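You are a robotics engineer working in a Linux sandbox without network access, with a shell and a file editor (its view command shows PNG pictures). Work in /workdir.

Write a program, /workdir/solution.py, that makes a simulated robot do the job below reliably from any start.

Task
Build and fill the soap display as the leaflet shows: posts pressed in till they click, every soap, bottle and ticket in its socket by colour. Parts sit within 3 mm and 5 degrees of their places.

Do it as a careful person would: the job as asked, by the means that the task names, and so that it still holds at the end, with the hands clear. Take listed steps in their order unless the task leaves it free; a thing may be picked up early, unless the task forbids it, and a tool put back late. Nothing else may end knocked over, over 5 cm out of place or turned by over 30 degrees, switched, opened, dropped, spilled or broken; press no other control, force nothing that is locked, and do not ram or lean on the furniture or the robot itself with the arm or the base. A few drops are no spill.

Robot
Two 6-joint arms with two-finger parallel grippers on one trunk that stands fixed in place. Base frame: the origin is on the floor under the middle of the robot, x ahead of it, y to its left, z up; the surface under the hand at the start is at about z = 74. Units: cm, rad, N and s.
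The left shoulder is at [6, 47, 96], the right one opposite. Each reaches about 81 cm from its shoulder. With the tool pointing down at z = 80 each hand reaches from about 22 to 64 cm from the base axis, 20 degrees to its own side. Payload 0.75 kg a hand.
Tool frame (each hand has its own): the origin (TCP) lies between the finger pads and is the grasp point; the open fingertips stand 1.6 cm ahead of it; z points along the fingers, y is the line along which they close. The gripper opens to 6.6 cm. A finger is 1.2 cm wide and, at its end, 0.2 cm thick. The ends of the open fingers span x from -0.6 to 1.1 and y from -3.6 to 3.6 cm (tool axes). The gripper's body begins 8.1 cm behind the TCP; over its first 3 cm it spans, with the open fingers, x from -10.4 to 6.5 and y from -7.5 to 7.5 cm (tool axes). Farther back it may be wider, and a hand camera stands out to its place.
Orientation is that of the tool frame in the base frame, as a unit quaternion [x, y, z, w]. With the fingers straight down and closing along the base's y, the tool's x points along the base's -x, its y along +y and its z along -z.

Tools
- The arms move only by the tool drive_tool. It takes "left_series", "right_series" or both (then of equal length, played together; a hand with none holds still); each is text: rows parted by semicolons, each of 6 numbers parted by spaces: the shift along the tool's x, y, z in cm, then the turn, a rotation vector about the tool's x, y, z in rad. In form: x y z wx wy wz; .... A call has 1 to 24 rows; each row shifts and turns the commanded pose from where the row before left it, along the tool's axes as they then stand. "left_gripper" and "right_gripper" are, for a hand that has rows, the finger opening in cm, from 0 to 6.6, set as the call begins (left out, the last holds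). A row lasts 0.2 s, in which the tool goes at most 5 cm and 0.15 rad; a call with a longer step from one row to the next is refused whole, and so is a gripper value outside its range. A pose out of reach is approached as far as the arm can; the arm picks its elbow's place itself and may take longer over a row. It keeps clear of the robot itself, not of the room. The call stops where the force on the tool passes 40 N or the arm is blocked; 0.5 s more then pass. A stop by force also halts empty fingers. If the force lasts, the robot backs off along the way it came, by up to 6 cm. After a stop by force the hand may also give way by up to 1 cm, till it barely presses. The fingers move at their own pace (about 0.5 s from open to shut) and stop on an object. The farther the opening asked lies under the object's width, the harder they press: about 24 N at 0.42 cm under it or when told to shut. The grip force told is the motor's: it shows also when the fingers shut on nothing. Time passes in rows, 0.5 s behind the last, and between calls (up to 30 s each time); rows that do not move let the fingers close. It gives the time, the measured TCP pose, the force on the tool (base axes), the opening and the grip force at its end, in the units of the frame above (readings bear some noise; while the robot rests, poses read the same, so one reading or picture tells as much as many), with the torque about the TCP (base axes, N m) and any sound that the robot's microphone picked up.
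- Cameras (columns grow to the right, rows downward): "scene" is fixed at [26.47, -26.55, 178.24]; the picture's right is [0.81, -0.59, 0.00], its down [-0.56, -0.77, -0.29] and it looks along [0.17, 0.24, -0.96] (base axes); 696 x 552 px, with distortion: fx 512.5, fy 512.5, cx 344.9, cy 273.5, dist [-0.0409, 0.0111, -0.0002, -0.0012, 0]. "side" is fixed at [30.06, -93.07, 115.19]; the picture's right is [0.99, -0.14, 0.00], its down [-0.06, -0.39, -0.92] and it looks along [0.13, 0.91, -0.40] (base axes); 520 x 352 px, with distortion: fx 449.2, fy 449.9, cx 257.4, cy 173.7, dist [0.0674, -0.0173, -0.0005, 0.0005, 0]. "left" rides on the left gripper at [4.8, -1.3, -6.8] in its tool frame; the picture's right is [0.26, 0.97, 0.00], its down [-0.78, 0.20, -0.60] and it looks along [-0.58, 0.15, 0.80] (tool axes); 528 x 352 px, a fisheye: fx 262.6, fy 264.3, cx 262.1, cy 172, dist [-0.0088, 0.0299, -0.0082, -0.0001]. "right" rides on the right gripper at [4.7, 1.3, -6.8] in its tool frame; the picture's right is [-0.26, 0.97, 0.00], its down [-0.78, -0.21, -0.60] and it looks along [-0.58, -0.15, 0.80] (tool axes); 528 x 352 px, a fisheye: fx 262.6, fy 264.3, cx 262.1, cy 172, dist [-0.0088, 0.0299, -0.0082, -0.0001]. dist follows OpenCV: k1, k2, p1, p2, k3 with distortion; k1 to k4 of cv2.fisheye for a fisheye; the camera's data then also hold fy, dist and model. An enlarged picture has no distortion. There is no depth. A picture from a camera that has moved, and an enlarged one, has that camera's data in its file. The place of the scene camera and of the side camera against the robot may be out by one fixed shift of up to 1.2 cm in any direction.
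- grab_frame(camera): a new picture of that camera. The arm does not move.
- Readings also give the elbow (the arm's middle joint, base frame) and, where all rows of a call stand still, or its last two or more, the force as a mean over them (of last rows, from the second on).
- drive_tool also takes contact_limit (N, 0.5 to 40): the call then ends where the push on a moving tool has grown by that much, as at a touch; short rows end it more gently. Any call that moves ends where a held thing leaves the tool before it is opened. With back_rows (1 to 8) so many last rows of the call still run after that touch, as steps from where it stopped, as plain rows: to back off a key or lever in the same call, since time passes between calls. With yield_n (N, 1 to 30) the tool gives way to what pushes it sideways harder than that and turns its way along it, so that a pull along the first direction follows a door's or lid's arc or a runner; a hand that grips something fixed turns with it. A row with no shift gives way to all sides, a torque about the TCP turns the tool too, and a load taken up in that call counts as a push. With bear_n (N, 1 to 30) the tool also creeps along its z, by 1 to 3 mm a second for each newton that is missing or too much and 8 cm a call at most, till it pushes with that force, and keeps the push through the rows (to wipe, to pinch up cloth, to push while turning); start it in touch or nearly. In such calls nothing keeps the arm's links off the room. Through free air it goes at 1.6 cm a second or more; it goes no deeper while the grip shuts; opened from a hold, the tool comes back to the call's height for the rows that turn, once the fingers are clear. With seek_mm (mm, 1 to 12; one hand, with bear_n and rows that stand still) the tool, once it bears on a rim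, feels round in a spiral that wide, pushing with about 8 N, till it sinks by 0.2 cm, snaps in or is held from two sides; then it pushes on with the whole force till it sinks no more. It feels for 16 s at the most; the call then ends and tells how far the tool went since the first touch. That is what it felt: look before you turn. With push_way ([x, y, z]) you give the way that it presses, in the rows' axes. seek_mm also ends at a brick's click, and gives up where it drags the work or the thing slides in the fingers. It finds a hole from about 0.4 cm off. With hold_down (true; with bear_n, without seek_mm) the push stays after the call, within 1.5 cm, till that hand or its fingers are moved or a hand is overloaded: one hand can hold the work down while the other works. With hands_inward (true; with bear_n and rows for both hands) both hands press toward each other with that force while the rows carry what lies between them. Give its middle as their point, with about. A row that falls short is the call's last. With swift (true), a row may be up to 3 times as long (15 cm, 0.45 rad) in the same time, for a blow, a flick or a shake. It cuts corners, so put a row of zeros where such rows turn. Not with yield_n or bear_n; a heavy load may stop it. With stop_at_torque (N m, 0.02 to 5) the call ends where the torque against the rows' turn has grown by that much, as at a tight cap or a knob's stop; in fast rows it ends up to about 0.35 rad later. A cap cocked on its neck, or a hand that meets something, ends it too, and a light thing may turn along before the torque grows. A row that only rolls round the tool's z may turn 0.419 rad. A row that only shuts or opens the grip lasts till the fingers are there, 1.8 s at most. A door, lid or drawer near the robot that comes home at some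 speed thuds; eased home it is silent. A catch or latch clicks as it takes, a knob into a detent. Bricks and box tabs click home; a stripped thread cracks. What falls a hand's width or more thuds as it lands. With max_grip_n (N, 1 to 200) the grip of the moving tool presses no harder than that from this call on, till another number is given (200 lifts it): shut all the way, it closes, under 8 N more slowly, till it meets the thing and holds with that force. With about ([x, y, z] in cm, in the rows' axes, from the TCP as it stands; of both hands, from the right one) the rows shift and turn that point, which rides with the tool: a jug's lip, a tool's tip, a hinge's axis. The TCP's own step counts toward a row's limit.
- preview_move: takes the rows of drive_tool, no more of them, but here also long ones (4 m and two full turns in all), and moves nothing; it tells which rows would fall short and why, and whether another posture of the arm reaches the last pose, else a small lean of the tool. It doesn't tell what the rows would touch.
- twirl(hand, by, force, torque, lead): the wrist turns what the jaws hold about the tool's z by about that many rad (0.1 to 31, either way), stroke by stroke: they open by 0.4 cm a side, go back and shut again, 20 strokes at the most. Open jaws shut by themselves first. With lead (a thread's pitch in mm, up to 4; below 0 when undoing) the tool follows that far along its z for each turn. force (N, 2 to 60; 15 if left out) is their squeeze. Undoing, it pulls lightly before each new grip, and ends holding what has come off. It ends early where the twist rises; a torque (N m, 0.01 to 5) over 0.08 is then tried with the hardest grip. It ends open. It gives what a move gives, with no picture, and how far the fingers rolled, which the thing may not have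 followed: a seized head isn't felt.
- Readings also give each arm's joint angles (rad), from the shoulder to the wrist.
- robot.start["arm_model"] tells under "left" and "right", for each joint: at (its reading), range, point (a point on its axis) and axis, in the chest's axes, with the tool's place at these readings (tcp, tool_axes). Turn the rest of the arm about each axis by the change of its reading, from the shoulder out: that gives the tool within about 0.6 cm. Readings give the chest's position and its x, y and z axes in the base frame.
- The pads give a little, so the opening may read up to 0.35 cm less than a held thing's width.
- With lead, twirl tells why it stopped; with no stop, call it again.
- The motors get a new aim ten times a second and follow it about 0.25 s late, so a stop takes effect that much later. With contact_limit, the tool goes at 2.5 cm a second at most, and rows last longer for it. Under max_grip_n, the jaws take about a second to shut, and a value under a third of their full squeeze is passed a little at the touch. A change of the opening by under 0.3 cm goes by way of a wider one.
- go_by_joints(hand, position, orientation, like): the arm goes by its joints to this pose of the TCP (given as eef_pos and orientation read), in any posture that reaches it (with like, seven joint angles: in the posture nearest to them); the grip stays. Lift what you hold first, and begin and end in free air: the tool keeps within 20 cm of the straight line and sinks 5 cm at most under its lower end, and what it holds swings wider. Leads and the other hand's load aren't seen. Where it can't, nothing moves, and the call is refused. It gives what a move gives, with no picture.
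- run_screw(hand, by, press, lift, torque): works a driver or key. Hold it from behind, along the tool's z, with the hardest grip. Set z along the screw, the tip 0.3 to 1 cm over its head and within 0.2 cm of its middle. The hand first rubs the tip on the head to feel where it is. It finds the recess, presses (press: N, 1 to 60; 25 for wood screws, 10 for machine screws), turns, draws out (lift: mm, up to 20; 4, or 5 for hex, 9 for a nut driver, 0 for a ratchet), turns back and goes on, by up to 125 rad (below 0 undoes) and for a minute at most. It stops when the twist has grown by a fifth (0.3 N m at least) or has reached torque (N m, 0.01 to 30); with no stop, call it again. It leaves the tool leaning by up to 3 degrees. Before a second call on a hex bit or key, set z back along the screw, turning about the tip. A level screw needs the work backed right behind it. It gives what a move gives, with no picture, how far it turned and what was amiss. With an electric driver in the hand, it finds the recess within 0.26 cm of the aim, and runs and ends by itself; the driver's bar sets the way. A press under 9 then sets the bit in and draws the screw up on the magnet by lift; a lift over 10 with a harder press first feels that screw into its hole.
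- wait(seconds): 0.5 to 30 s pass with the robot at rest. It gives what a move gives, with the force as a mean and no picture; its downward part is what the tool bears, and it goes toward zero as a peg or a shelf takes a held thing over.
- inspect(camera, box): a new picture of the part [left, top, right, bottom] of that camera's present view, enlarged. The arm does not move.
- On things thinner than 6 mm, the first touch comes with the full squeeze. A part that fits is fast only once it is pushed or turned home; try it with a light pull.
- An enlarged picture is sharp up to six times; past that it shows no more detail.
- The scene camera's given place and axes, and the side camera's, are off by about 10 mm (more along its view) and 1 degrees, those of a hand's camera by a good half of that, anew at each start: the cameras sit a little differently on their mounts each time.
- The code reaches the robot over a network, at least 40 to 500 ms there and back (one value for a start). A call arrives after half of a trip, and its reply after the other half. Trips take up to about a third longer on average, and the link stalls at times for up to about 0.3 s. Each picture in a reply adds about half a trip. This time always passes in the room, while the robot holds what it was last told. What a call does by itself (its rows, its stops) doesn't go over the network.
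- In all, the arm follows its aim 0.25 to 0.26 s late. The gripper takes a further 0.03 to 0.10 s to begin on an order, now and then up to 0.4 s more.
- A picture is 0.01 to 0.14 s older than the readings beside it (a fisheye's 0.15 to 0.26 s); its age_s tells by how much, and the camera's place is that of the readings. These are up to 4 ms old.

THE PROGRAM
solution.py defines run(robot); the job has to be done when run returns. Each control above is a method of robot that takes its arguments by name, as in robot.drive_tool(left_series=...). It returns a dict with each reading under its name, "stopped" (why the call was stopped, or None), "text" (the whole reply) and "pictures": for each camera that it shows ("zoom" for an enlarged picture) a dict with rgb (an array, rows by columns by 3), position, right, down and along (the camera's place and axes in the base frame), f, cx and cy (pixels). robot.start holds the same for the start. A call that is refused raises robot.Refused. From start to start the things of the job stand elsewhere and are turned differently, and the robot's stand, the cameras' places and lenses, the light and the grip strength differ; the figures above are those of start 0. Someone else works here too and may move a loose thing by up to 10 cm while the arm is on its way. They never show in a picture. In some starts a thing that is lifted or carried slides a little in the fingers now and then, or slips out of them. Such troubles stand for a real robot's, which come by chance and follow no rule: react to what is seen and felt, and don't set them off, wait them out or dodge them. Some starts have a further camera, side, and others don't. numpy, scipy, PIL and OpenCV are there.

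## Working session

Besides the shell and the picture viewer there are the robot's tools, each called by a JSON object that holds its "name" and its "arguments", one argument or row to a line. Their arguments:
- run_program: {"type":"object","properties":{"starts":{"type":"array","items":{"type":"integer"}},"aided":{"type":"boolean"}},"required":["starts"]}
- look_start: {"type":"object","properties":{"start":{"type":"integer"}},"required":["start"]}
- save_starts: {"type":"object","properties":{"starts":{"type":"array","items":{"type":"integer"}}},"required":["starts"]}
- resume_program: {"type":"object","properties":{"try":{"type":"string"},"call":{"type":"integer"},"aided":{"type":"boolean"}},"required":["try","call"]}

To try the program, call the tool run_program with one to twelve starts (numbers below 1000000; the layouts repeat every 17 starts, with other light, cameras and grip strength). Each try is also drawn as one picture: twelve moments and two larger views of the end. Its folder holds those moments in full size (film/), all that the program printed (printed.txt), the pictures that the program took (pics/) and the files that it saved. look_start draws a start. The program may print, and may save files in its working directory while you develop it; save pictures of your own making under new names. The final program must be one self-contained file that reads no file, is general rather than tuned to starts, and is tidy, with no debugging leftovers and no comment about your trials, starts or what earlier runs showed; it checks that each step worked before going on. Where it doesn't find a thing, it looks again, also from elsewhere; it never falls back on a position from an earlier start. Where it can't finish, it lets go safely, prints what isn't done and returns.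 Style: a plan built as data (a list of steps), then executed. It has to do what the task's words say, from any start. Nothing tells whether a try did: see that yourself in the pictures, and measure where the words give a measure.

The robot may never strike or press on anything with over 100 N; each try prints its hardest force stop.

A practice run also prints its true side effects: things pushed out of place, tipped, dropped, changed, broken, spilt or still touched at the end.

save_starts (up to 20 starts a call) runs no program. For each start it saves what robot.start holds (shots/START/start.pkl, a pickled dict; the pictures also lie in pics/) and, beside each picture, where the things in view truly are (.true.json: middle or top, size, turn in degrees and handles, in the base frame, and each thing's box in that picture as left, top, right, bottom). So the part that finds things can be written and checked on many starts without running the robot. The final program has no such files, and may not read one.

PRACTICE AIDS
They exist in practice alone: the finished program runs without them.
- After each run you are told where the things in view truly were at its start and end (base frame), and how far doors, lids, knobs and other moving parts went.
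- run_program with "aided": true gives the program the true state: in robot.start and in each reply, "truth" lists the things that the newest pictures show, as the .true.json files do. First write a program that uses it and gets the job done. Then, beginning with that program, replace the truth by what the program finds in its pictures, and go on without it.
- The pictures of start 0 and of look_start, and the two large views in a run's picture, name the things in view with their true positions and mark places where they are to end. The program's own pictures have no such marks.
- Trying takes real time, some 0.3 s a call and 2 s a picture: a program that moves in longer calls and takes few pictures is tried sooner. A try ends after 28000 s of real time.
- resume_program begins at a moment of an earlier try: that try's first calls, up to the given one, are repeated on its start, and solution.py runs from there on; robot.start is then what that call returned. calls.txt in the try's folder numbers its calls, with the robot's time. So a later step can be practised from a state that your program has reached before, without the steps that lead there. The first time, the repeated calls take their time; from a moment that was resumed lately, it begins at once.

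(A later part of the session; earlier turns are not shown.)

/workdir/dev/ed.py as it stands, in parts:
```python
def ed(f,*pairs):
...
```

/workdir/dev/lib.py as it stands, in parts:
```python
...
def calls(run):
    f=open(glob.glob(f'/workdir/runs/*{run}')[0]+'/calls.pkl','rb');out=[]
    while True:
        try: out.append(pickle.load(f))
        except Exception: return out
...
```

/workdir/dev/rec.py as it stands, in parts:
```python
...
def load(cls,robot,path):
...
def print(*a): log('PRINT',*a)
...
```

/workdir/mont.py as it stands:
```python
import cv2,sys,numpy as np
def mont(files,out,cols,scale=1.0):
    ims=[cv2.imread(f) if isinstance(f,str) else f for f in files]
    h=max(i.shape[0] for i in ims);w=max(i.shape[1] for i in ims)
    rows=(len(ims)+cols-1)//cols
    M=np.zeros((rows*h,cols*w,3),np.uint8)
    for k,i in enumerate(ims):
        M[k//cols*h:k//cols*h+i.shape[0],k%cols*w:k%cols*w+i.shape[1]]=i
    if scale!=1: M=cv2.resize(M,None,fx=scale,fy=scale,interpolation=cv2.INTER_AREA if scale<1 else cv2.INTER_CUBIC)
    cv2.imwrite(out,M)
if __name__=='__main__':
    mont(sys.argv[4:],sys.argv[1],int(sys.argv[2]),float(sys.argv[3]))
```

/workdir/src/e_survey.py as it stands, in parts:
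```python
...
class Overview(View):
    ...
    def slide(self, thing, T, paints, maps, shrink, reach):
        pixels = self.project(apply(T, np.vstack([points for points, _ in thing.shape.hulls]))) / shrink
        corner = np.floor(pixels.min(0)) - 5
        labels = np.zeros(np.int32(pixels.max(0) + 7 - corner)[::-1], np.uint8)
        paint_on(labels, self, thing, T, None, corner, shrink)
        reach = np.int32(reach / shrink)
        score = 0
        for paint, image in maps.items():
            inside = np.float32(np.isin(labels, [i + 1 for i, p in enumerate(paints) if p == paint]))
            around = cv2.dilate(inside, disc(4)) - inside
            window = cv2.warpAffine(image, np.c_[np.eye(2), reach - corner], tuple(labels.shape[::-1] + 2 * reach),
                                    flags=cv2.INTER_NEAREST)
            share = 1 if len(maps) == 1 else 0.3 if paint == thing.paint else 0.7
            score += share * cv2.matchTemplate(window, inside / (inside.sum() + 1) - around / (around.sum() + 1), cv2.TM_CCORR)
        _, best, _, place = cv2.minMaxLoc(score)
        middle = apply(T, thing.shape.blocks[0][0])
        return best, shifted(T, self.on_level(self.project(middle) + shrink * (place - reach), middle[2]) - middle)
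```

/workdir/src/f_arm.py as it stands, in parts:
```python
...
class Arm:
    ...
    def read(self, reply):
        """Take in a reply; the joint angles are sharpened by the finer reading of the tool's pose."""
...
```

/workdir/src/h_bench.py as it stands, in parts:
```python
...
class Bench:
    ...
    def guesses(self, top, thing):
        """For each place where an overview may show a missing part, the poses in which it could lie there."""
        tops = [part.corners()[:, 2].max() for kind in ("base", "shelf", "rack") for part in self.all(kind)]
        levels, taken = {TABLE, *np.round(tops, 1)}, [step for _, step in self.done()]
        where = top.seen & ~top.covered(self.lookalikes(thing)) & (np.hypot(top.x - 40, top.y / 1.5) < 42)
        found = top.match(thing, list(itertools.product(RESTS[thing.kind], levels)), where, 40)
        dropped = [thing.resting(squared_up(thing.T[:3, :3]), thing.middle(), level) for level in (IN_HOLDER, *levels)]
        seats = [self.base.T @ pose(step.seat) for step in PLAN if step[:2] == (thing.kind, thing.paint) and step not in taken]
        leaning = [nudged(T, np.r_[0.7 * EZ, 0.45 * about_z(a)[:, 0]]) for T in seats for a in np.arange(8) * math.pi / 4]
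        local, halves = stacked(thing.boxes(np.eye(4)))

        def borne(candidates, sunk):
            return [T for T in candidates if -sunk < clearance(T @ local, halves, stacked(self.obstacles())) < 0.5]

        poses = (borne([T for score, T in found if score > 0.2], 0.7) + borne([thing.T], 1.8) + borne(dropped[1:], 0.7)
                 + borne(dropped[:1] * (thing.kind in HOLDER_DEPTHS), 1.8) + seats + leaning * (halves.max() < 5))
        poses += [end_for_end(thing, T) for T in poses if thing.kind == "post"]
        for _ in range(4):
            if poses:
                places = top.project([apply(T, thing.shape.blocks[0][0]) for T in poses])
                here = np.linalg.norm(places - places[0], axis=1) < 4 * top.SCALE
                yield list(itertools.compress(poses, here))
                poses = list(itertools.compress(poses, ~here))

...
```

View /workdir/v/a.png

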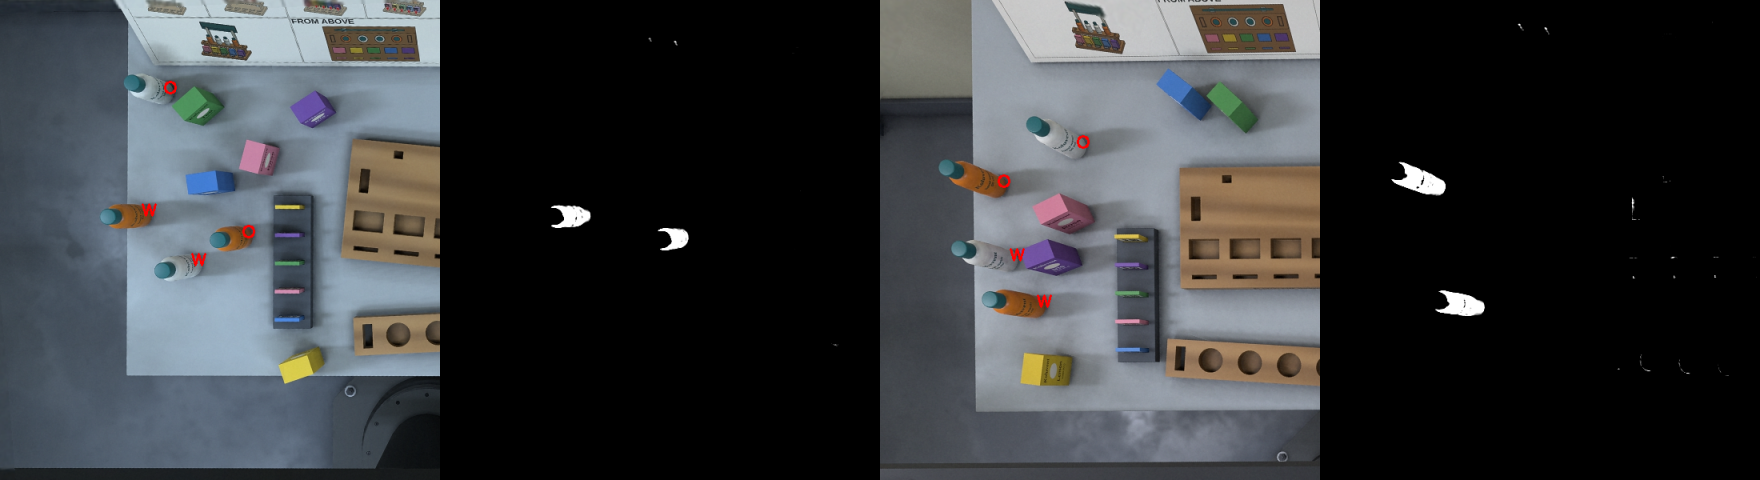

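```bash
cd /workdir && cat dev/ed.py && python3 - <<'E'
exec(open('/workdir/dev/ed.py').read())
ed('h_','leaning * (halves.max() < 5))','leaning * bool(halves.max() < 5))')
ed('e_','''        score = 0
        for paint, image''','''        score, body = 0, 1 if len(maps) == 1 else 0.3 if thing.paint == "white" else 0.65  # white shows poorly
        for paint, image''','share = 1 if len(maps) == 1 else 0.3 if paint == thing.paint else 0.7','share = body if paint == thing.paint else 1 - body')
E
dev/lr 019_start200 187 262 230
```

```text
def ed(f,*pairs):
    import glob
    p=glob.glob(f'/workdir/src/{f}*')[0] if '/' not in f else f
    s=open(p).read()
    for a,b in zip(pairs[::2],pairs[1::2]):
        if isinstance(a,tuple):
            i=s.index(a[0]);j=s.index(a[1],i) if a[1] else len(s);s=s[:i]+b+s[j:]
        else:
            assert s.count(a)==1,(s.count(a),a)
            s=s.replace(a,b)
    open(p,'w').write(s)
187 measure [[.8 65] [.79 74] [.78 39]] ties [184 74 109] [.06 .055 .001] sd [.1 .1 .03]
187 verify wood support [. -.03 0 . .01 .01] .798
187 saved real 633 TRUTH shelf support [-.1 -.1 0] tilt 0
187 === carry wood shelf (0 2.6 5.5 left arm 1.662 pad [. . 1.2] dir [-.5 . -.9]
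188 look right arm 500 hidden .033 dist 30.382 [.8 .5 -.2]
192 sight wood shelf .48 [-.556 .366 -.001]
195 shut [-.13 -.12 -.02] 5.17 5.2
198 refused swing [.586 .07 1.638 -2.237 -.7 -.633] [.628 .424 1.398 -.715 .168 .905] it found no way there; nothing moved
200 refused swing [.627 .427 1.405 -.691 .171 .881] [.699 .722 1.089 .385 .954 2.239] it found no way there; nothing moved
206 measure [[.4 38] [.81 83] [.47 56]] ties [60 294 171] [-.087 -.139 -.001] sd [.1 .1 .02]
206 owners [[-.03 -.0 -.01] [.04 .01 -.01]] [[.79 53] [.86 81]]
206 gauge .562 pad [.04 .05 1.09] turn [. .01 ] off [.51 -.08 3.34 . . .01] 5.17
207 hover [. .24 -.22 . .01 ] [2. -1. 2]
208 hover [-.09 .17 -.24 . .01 ] [-2. 2. 2]
209 hover [0 -.01 -.03 0 0 0] [4. -2. 1]
215 sink -.04 -.13 1.16 2| -.05 -.14 .85 3| .01 -.26 .70 2| -.00 -.26 .50 2| .01 -.31 .41 2| -.08 -.32 -.19 3| 
219 measure [[.4 38] [.58 83] [.49 53]] ties [53 240 196] [.042 -.019 .001] sd [.1 .1 .02]
219 owners [[.07 -.2 -.01] [.04 .05 .01]] [[.8 85] [.97 60]]
219 gauge .507 pad [.71 .04 1.1] turn [.01 -.12 .01] off [-.61 .35 -.38 -.01 -.12 -.02] 5.17
223 measure [[.38 36] [.55 84] [.38 36]] ties [55 281 167] [-.053 -.01 -.001] sd [.1 .1 .02]
223 owners [[-.02 -.02 -.0] [.02 -.01 -.01]] [[.85 47] [.86 80]]
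223 gauge .455 pad [.89 .05 1.1] turn [0 0 0] off [-.47 .66 1.58 .01 -.13 -.02] 5.17
224 hover [-.17 -.18 -.06 . 0 0] [. -2. 1]
225 hover [-.11 -.23 .02 -.01 0 0] [2. -2. 1]
226 hover [-.15 -.12 -.06 .01 . -.01] [-4. 3. 2]
227 hover [.08 . 0 -.01 0 ] [2. -2. 1]
231 sink .05 .00 1.19 2| .28 -.13 1.32 3| .08 .24 .43 2| .12 .18 -.12 5| 
235 measure [[.4 38] [.59 86] [.39 50]] ties [64 252 188] [.012 .022 ] sd [.1 .1 .02]
235 owners [[.05 -.02 -.01] [-.13 .11 .02]] [[.78 75] [.94 61]]
235 gauge .477 pad [1.59 .03 1.12] turn [0 -.12 ] off [-.5 -.08 -.37 0 -.12 -.01] 5.17
239 measure [[.4 38] [.58 87] [.28 31]] ties [53 273 163] [-.011 .012 0] sd [.1 .1 .02]
239 owners [[-.0 -.03 -.0] [-.02 .08 -.01]] [[.87 41] [.82 72]]
239 gauge .442 pad [1.72 .05 1.09] turn [0 . ] off [-.3 .35 1.37 .01 -.13 -.01] 5.17
240 hover [.21 .02 .17 -.01 -.01 ] [1. -1. 3]
241 hover [.07 .18 -.12 . . ] [-2. 1. 2]
242 hover [.08 .11 . 0 . ] [-2. 2. 1]
243 hover [-.09 .17 -.15 .01 .01 0] [-4. 3. 2]
244 hover [.09 .06 -.02 0 . .01] [-4. 2. 2]
247 sink -.06 -.13 1.25 5| .00 -.23 1.33 6| .00 -.25 1.25 8| 
252 measure [[.39 36] [.65 91] [.32 44]] ties [63 306 167] [.002 .003 -.001] sd [.1 .1 .02]
252 owners [[-.02 -.03 -.0] [-.04 -.02 -.01]] [[.82 59] [.92 70]]
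252 gauge .465 pad [1.89 .04 1.11] turn [0 . 0] off [-.3 .26 2.04 0 . -.01] 5.17
253 hover [-.1 -.38 .22 -.01 -.01 -.01] [1. -1. 2]
254 hover [-.15 -.14 .12 0 0 0] [1. -1. 3]
255 hover [-.04 .07 -.15 . . 0] [-1. 2. 2]
257 sink .06 -.01 1.20 6| .11 -.06 1.21 10| 
260 look right arm 500 hidden .033 dist 32.813 [.9 .1 -.3]
```

```bash
cd /workdir && dev/tr 019_start200 187 235 "bottle shelf" support | cut -c1-200; d=runs/019_start200/fit; python3 mont.py v/a.png 4 0.8 $d/0192_s_0.jpg $d/0206_m_*.jpg $d/0192_s_0.jpg $d/0219_m_*.jpg
```

```text
187 ('bottle shelf', 36.8, 0.9, 74.9, 95.0, 0) ('shelf support', 47.0, 14.1, 78.9, -80.0, 0) ('shelf support', 51.1, -10.1, 78.9, 100.0, 0)
191 ('bottle shelf', 36.2, 3.0, 74.9, 95.0, 0)
192 ('bottle shelf', 35.9, 3.8, 74.9, 95.0, 0)
195 ('bottle shelf', 36.0, 3.8, 74.9, 95.0, 0)
196 ('bottle shelf', 35.9, 3.9, 78.4, 95.0, 0)
197 ('bottle shelf', 35.6, 4.1, 79.8, 95.0, 1)
198 ('bottle shelf', 42.7, 10.4, 110.3, 140.0, 37)
199 ('bottle shelf', 53.7, 7.0, 114.6, -165.0, 94)
200 ('bottle shelf', 61.2, 10.9, 107.2, 97.0, 96)
201 ('bottle shelf', 57.1, 10.1, 93.7, 77.0, 44)
202 ('bottle shelf', 48.5, 5.1, 88.8, 100.0, 0)
203 ('bottle shelf', 48.6, 5.0, 85.9, 100.0, 0)
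204 ('bottle shelf', 48.5, 5.1, 85.9, 100.0, 0)
207 ('bottle shelf', 48.5, 4.8, 83.8, 100.0, 0)
208 ('bottle shelf', 48.4, 4.7, 83.7, 100.0, 0)
209 ('bottle shelf', 48.5, 4.6, 83.9, 99.0, 0)
210 ('bottle shelf', 48.5, 4.4, 83.7, 99.0, 0) ('shelf support', 47.0, 14.1, 79.0, -80.0, 1)
211 ('bottle shelf', 48.5, 4.4, 83.5, 99.0, 1) ('shelf support', 51.1, -10.1, 79.0, 100.0, 1)
212 ('bottle shelf', 48.5, 4.3, 83.4, 99.0, 2) ('shelf support', 47.0, 14.0, 79.0, -80.0, 2) ('shelf support', 51.1, -10.2, 79.0, 100.0, 2)
213 ('bottle shelf', 48.5, 4.3, 83.2, 99.0, 3)
214 ('bottle shelf', 48.5, 4.2, 83.1, 99.0, 4)
215 ('bottle shelf', 48.5, 4.2, 82.6, 99.0, 7) ('shelf support', 51.2, -10.2, 79.0, 100.0, 3)
216 ('bottle shelf', 48.3, 4.3, 82.6, 99.0, 7) ('shelf support', 47.0, 14.1, 79.0, -80.0, 0)
220 ('bottle shelf', 47.9, 4.6, 84.4, 98.0, 8)
221 ('bottle shelf', 48.0, 4.6, 84.6, 98.0, 8)
224 ('bottle shelf', 48.2, 5.1, 83.8, 99.0, 0)
225 ('bottle shelf', 48.3, 5.1, 83.9, 100.0, 0)
226 ('bottle shelf', 48.2, 5.2, 83.9, 99.0, 0)
227 ('bottle shelf', 48.4, 5.3, 83.9, 100.0, 0)
228 ('bottle shelf', 48.4, 5.3, 83.7, 100.0, 0)
229 ('bottle shelf', 48.6, 5.2, 83.8, 100.0, 0)
230 ('bottle shelf', 48.5, 5.5, 83.1, 99.0, 4) ('shelf support', 46.9, 14.3, 79.0, -80.0, 2)
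231 ('bottle shelf', 48.5, 5.4, 82.7, 99.0, 7) ('shelf support', 46.9, 14.2, 79.0, -80.0, 2)
232 ('shelf support', 46.9, 14.2, 79.0, -80.0, 1)
```

View /workdir/v/a.png

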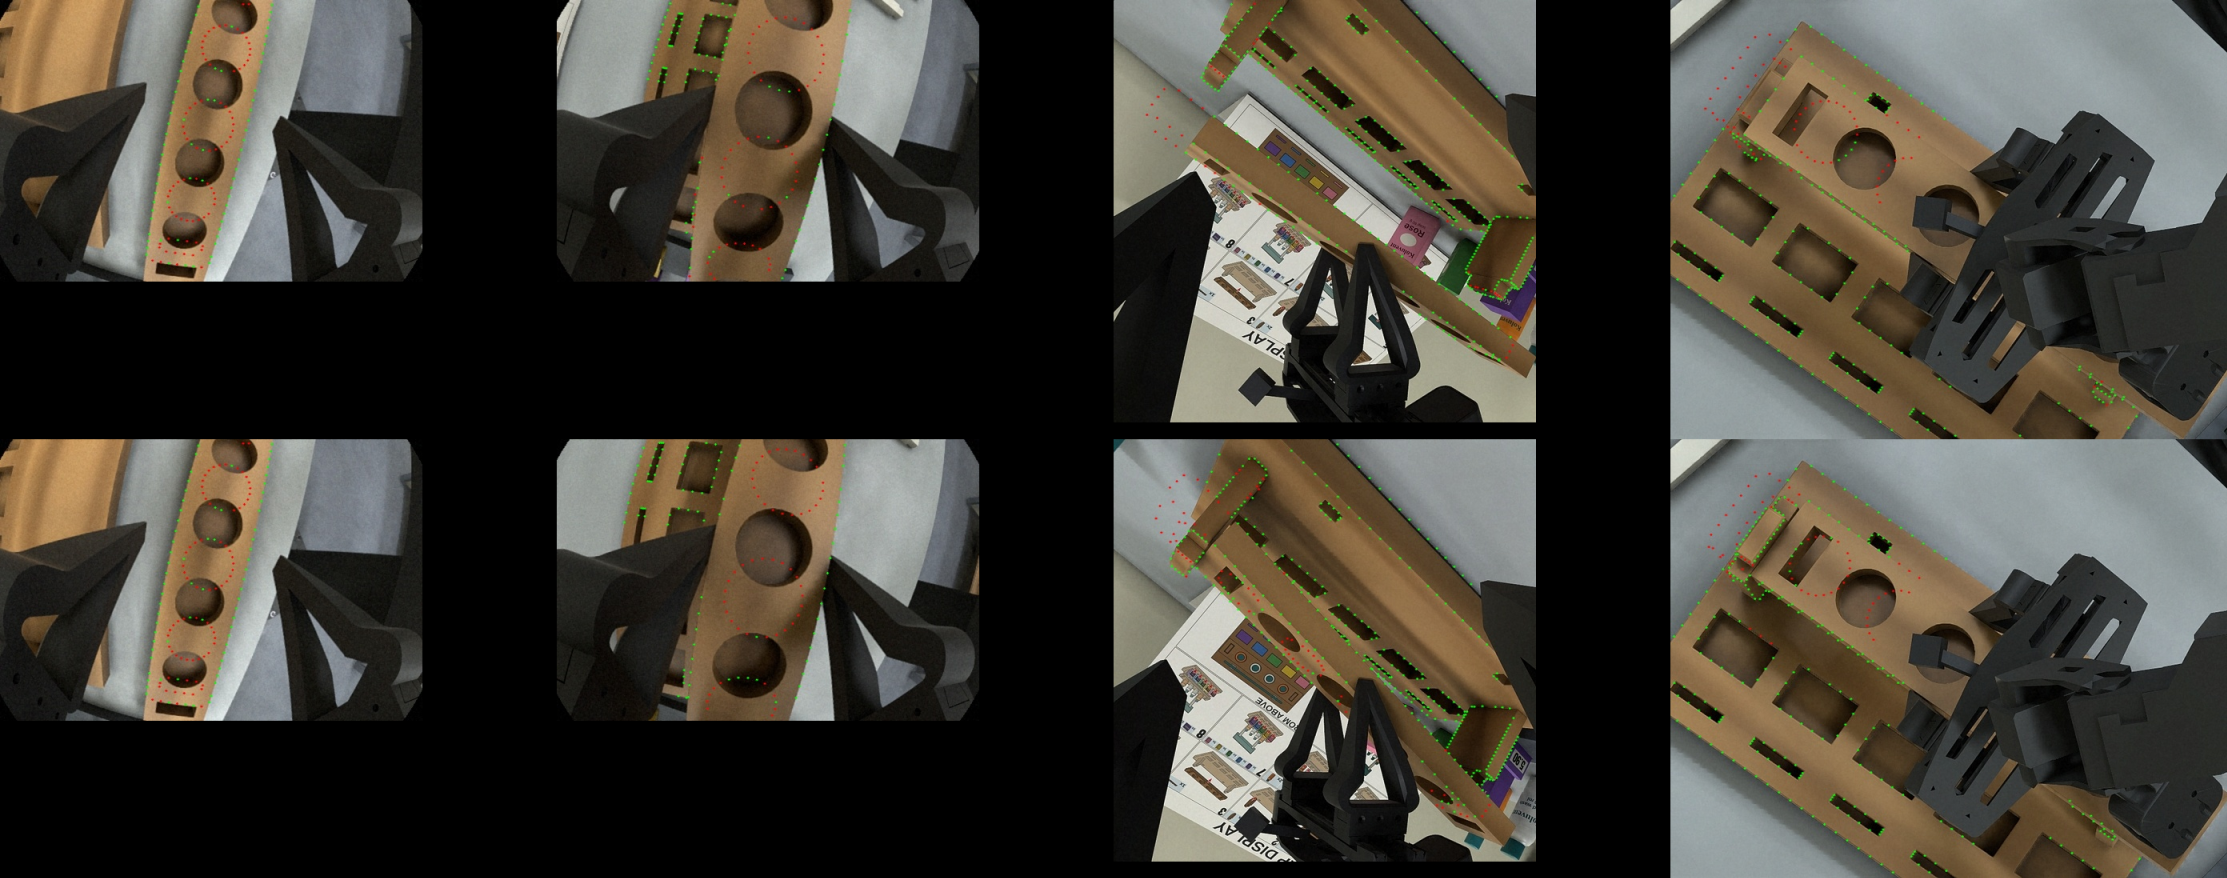

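```bash
cd /workdir && cat > dev/jq <<'E'
#!/usr/bin/env python3
# dev/jq run from to side
import pickle,sys,glob,numpy as np
f=open(glob.glob('/workdir/runs/*'+sys.argv[1])[0]+'/calls.pkl','rb');a,b=map(int,sys.argv[2:4]);s=sys.argv[4]
for n in range(b+1):
    try: name,k,r=pickle.load(f)
    except Exception: break
    if n<a or not(s+'_series' in k or k.get('hand')==s): continue
    J=[0,1,3,4,5,6]
    print(n,name[:5],len(k.get(s+'_series','').split(';')),np.round(np.array(r[s+'_joint angles'])[J],2).tolist(),np.round(r[s+'_eef_pos'],1).tolist(),r[s+'_ft_force'],'like',np.round(np.array(k['like'])[J],2).tolist() if 'like' in k else '',[v[:70] for kk,v in r.items() if 'reach' in kk] or '')
E
chmod +x dev/jq; dev/lr 019_start200 425 446 230 | grep -v "^ *File\|^    \|hover\|owners"; dev/jq 019_start200 428 446 left; echo; dev/lr 019_start190 1192 1210 230| grep -v "^ *File\|^    \|hover\|owners"; dev/jq 019_start190 1195 1210 left
```

```text
427 refused swing [.592 .486 1.469 .717 .811 1.895] [.557 .296 1.685 -1.544 -.578 -1.334] it found no way there; nothing moved
434 gauge .978 pad [-2.97 -.05 1.11] turn [2.13 .03 -2.3] off [.17 .38 2.16 -.01 -.01 3.14] 5.17
435 !! row 18 (row 18: joint 5 at its end (1 is at the shoulder; short by .1 cm and .07 rad
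437 sink .10 -.05 2.18 16| .14 -.08 2.16 20| 
440 !! row 4 (row 4: joint 5 at its end (1 is at the shoulder; short by .8 cm and .017 rad
440 PRINT Taking stock as the left arm fell short.
440 saved trouble440 real 1246 TRUTH shelf support [-.7 . .3] tilt 14
442 no route left arm 2.5 [.759 1.161 .724 -2.676 -1.828 -2.395] [-.9 . 1.5 . 1.5 ]
442 no route left arm 1.5 [.759 1.161 .724 -2.676 -1.828 -2.395] [-.9 . 1.5 . 1.5 ]
442 no route left arm 1.5 [.759 1.161 .724 -2.676 -1.828 -2.395] [-.9 . 1.5 . 1.5 ]
442 no route left arm .75 [.759 1.161 .724 -2.676 -1.828 -2.395] [-.9 . 1.5 . 1.5 ]
442 PRINT Backing off as the left arm finds no free way.
443 !! row 1 (row 1: joint 5 at its end (1 is at the shoulder; short by .8 cm and .017 rad
443 no route left arm 2.5 [.783 1.14 .751 -2.669 -1.821 -2.405] [-.9 . 1.5 . 1.5 ]
443 no route left arm 1.5 [.783 1.14 .751 -2.669 -1.821 -2.405] [-.9 . 1.5 . 1.5 ]
443 no route left arm 1.5 [.783 1.14 .751 -2.669 -1.821 -2.405] [-.9 . 1.5 . 1.5 ]
443 no route left arm .75 [.783 1.14 .751 -2.669 -1.821 -2.405] [-.9 . 1.5 . 1.5 ]
443 PRINT Backing off as the left arm finds no free way.
444 !! row 1 (row 1: joint 5 at its end (1 is at the shoulder; short by 1.1 cm and .017 rad
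428 drive 24 [0.58, 0.45, 1.53, 0.15, 0.46, 1.07] [54.4, 13.4, 93.6] [9.6, -7.1, -2.2] like  
429 drive 24 [0.58, 0.4, 1.58, -0.4, 0.11, 0.21] [58.6, 13.8, 99.6] [9.3, -8.3, -3.6] like  
430 drive 24 [0.57, 0.35, 1.63, -1.01, -0.25, -0.58] [56.2, 10.1, 104.6] [8.6, -7.4, -4.4] like  
431 drive 22 [0.56, 0.3, 1.68, -1.55, -0.58, -1.32] [49.0, 7.3, 104.0] [7.4, -5.7, -3.9] like  
432 go_by 1 [0.79, 0.53, 1.88, -1.85, -0.48, -1.85] [35.2, 5.1, 81.8] [1.6, -0.2, 2.4] like [0.79, 0.52, 1.88, -1.85, -0.48, -1.86] 
433 drive 4 [0.79, 0.63, 1.88, -1.66, -0.47, -2.07] [35.0, 5.2, 77.7] [-1.8, 1.1, 0.4] like  
435 drive 24 [0.75, 1.18, 0.71, -2.67, -1.83, -2.38] [35.2, 7.7, 77.9] [-12.1, 19.4, 5.3] like  ['row 18 (row 18: joint 5 at its end (1 is at the shoulder); short by 0.']
436 drive 1 [0.75, 1.18, 0.7, -2.68, -1.84, -2.38] [35.3, 7.6, 77.8] [-16.3, 25.2, 15.8] like  
437 drive 1 [0.75, 1.18, 0.69, -2.68, -1.84, -2.38] [35.4, 7.6, 77.8] [-14.5, 21.8, 20.5] like  
438 drive 1 [0.75, 1.19, 0.69, -2.68, -1.84, -2.38] [35.4, 7.6, 77.9] [-1.1, 9.6, 7.7] like  
439 drive 2 [0.75, 1.18, 0.69, -2.68, -1.83, -2.39] [35.4, 7.5, 77.8] [3.8, 5.0, 6.1] like  
440 drive 8 [0.76, 1.16, 0.72, -2.68, -1.83, -2.4] [35.0, 7.5, 78.4] [16.0, -7.4, -5.2] like  ['row 4 (row 4: joint 5 at its end (1 is at the shoulder); short by 0.8 ']
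443 drive 6 [0.78, 1.14, 0.75, -2.67, -1.82, -2.4] [33.9, 6.8, 78.9] [14.2, -12.3, -4.9] like  ['row 1 (row 1: joint 5 at its end (1 is at the shoulder); short by 0.8 ']
444 drive 6 [0.79, 1.13, 0.75, -2.67, -1.82, -2.41] [33.6, 6.5, 79.2] [12.2, -12.7, -5.7] like  ['row 1 (row 1: joint 5 at its end (1 is at the shoulder); short by 1.1 ']
445 go_by 1 [0.57, 0.61, 0.92, -2.11, -1.29, -2.94] [45.8, 1.8, 109.1] [13.6, -9.1, 2.7] like [0.57, 0.57, 0.91, -2.1, -1.29, -2.94] 
446 go_by 1 [0.19, 0.34, 0.96, -1.37, 0.22, -0.45] [69.2, 39.2, 134.8] [10.9, -3.9, -0.3] like [0.19, 0.31, 0.95, -1.35, 0.23, -0.46] 

1192 while placing: the purple ticket does not go home
1199 gauge .935 pad [. .48 2.4] turn [-2.69 .02 -1.61] off [-.39 .61 5.17 .02 -.19 3.13] 3.19
1201 !! row 5 (row 5: joint 5 at its end (1 is at the shoulder; short by .2 cm and .087 rad
1204 sink -.01 .04 1.34 9| .06 -.05 1.32 12| .10 -.12 1.23 17| 
1207 !! row 4 (row 4: joint 5 at its end (1 is at the shoulder; short by 1.1 cm and .017 rad
1207 PRINT Taking stock as the left arm fell short.
1207 saved trouble1207 real 2879 TRUTH blue price ticket [. 0 ] tilt 0
1195 go_by 1 [1.42, 0.46, 1.78, 1.59, -0.86, -1.09] [28.9, -2.2, 93.1] [2.6, -10.8, -3.3] like [1.42, 0.42, 1.79, 1.59, -0.86, -1.09] 
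1196 go_by 1 [1.0, 0.44, 2.14, 1.28, -0.89, -0.64] [42.6, 17.8, 86.6] [4.2, -6.4, -4.8] like [0.99, 0.42, 2.15, 1.27, -0.89, -0.63] 
1197 drive 4 [1.0, 0.53, 2.14, 1.2, -0.91, -0.53] [42.5, 17.8, 83.6] [0.8, -1.1, -1.1] like  
1200 drive 24 [0.34, 0.89, 1.33, -2.3, -1.49, 0.69] [42.5, 18.1, 80.6] [-9.7, 3.6, 2.7] like  
1201 drive 11 [0.42, 1.09, 0.93, -2.5, -1.83, 0.66] [42.5, 18.1, 79.9] [-13.7, 5.5, 4.2] like  ['row 5 (row 5: joint 5 at its end (1 is at the shoulder); short by 0.2 ']
1202 drive 1 [0.42, 1.1, 0.92, -2.5, -1.83, 0.65] [42.5, 18.2, 79.3] [-14.4, 6.8, 9.1] like  
1203 drive 1 [0.42, 1.11, 0.92, -2.5, -1.83, 0.65] [42.6, 18.1, 79.3] [0.2, 1.8, 12.4] like  
1204 drive 1 [0.42, 1.12, 0.91, -2.49, -1.83, 0.65] [42.6, 18.0, 79.2] [-7.8, 5.1, 17.2] like  
1205 drive 1 [0.42, 1.12, 0.91, -2.49, -1.83, 0.65] [42.6, 18.0, 79.2] [-12.8, 6.6, 5.6] like  
1206 drive 2 [0.42, 1.12, 0.91, -2.49, -1.83, 0.64] [42.6, 18.0, 79.1] [-15.2, 6.7, 4.1] like  
1207 drive 8 [0.42, 1.09, 0.94, -2.49, -1.83, 0.64] [42.3, 18.1, 80.0] [14.1, -5.4, -6.2] like  ['row 4 (row 4: joint 5 at its end (1 is at the shoulder); short by 1.1 ']
1209 go_by 1 [0.39, 0.6, 0.87, -2.94, -1.74, 1.17] [50.8, 24.0, 100.8] [0.3, 0.8, -4.2] like [0.39, 0.56, 0.86, -2.94, -1.74, 1.18] 
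1210 go_by 1 [0.14, 0.64, 1.0, -2.29, -0.85, 1.08] [68.9, 26.9, 103.1] [0.0, -0.1, 3.1] like [0.14, 0.63, 1.01, -2.27, -0.84, 1.07] 
```

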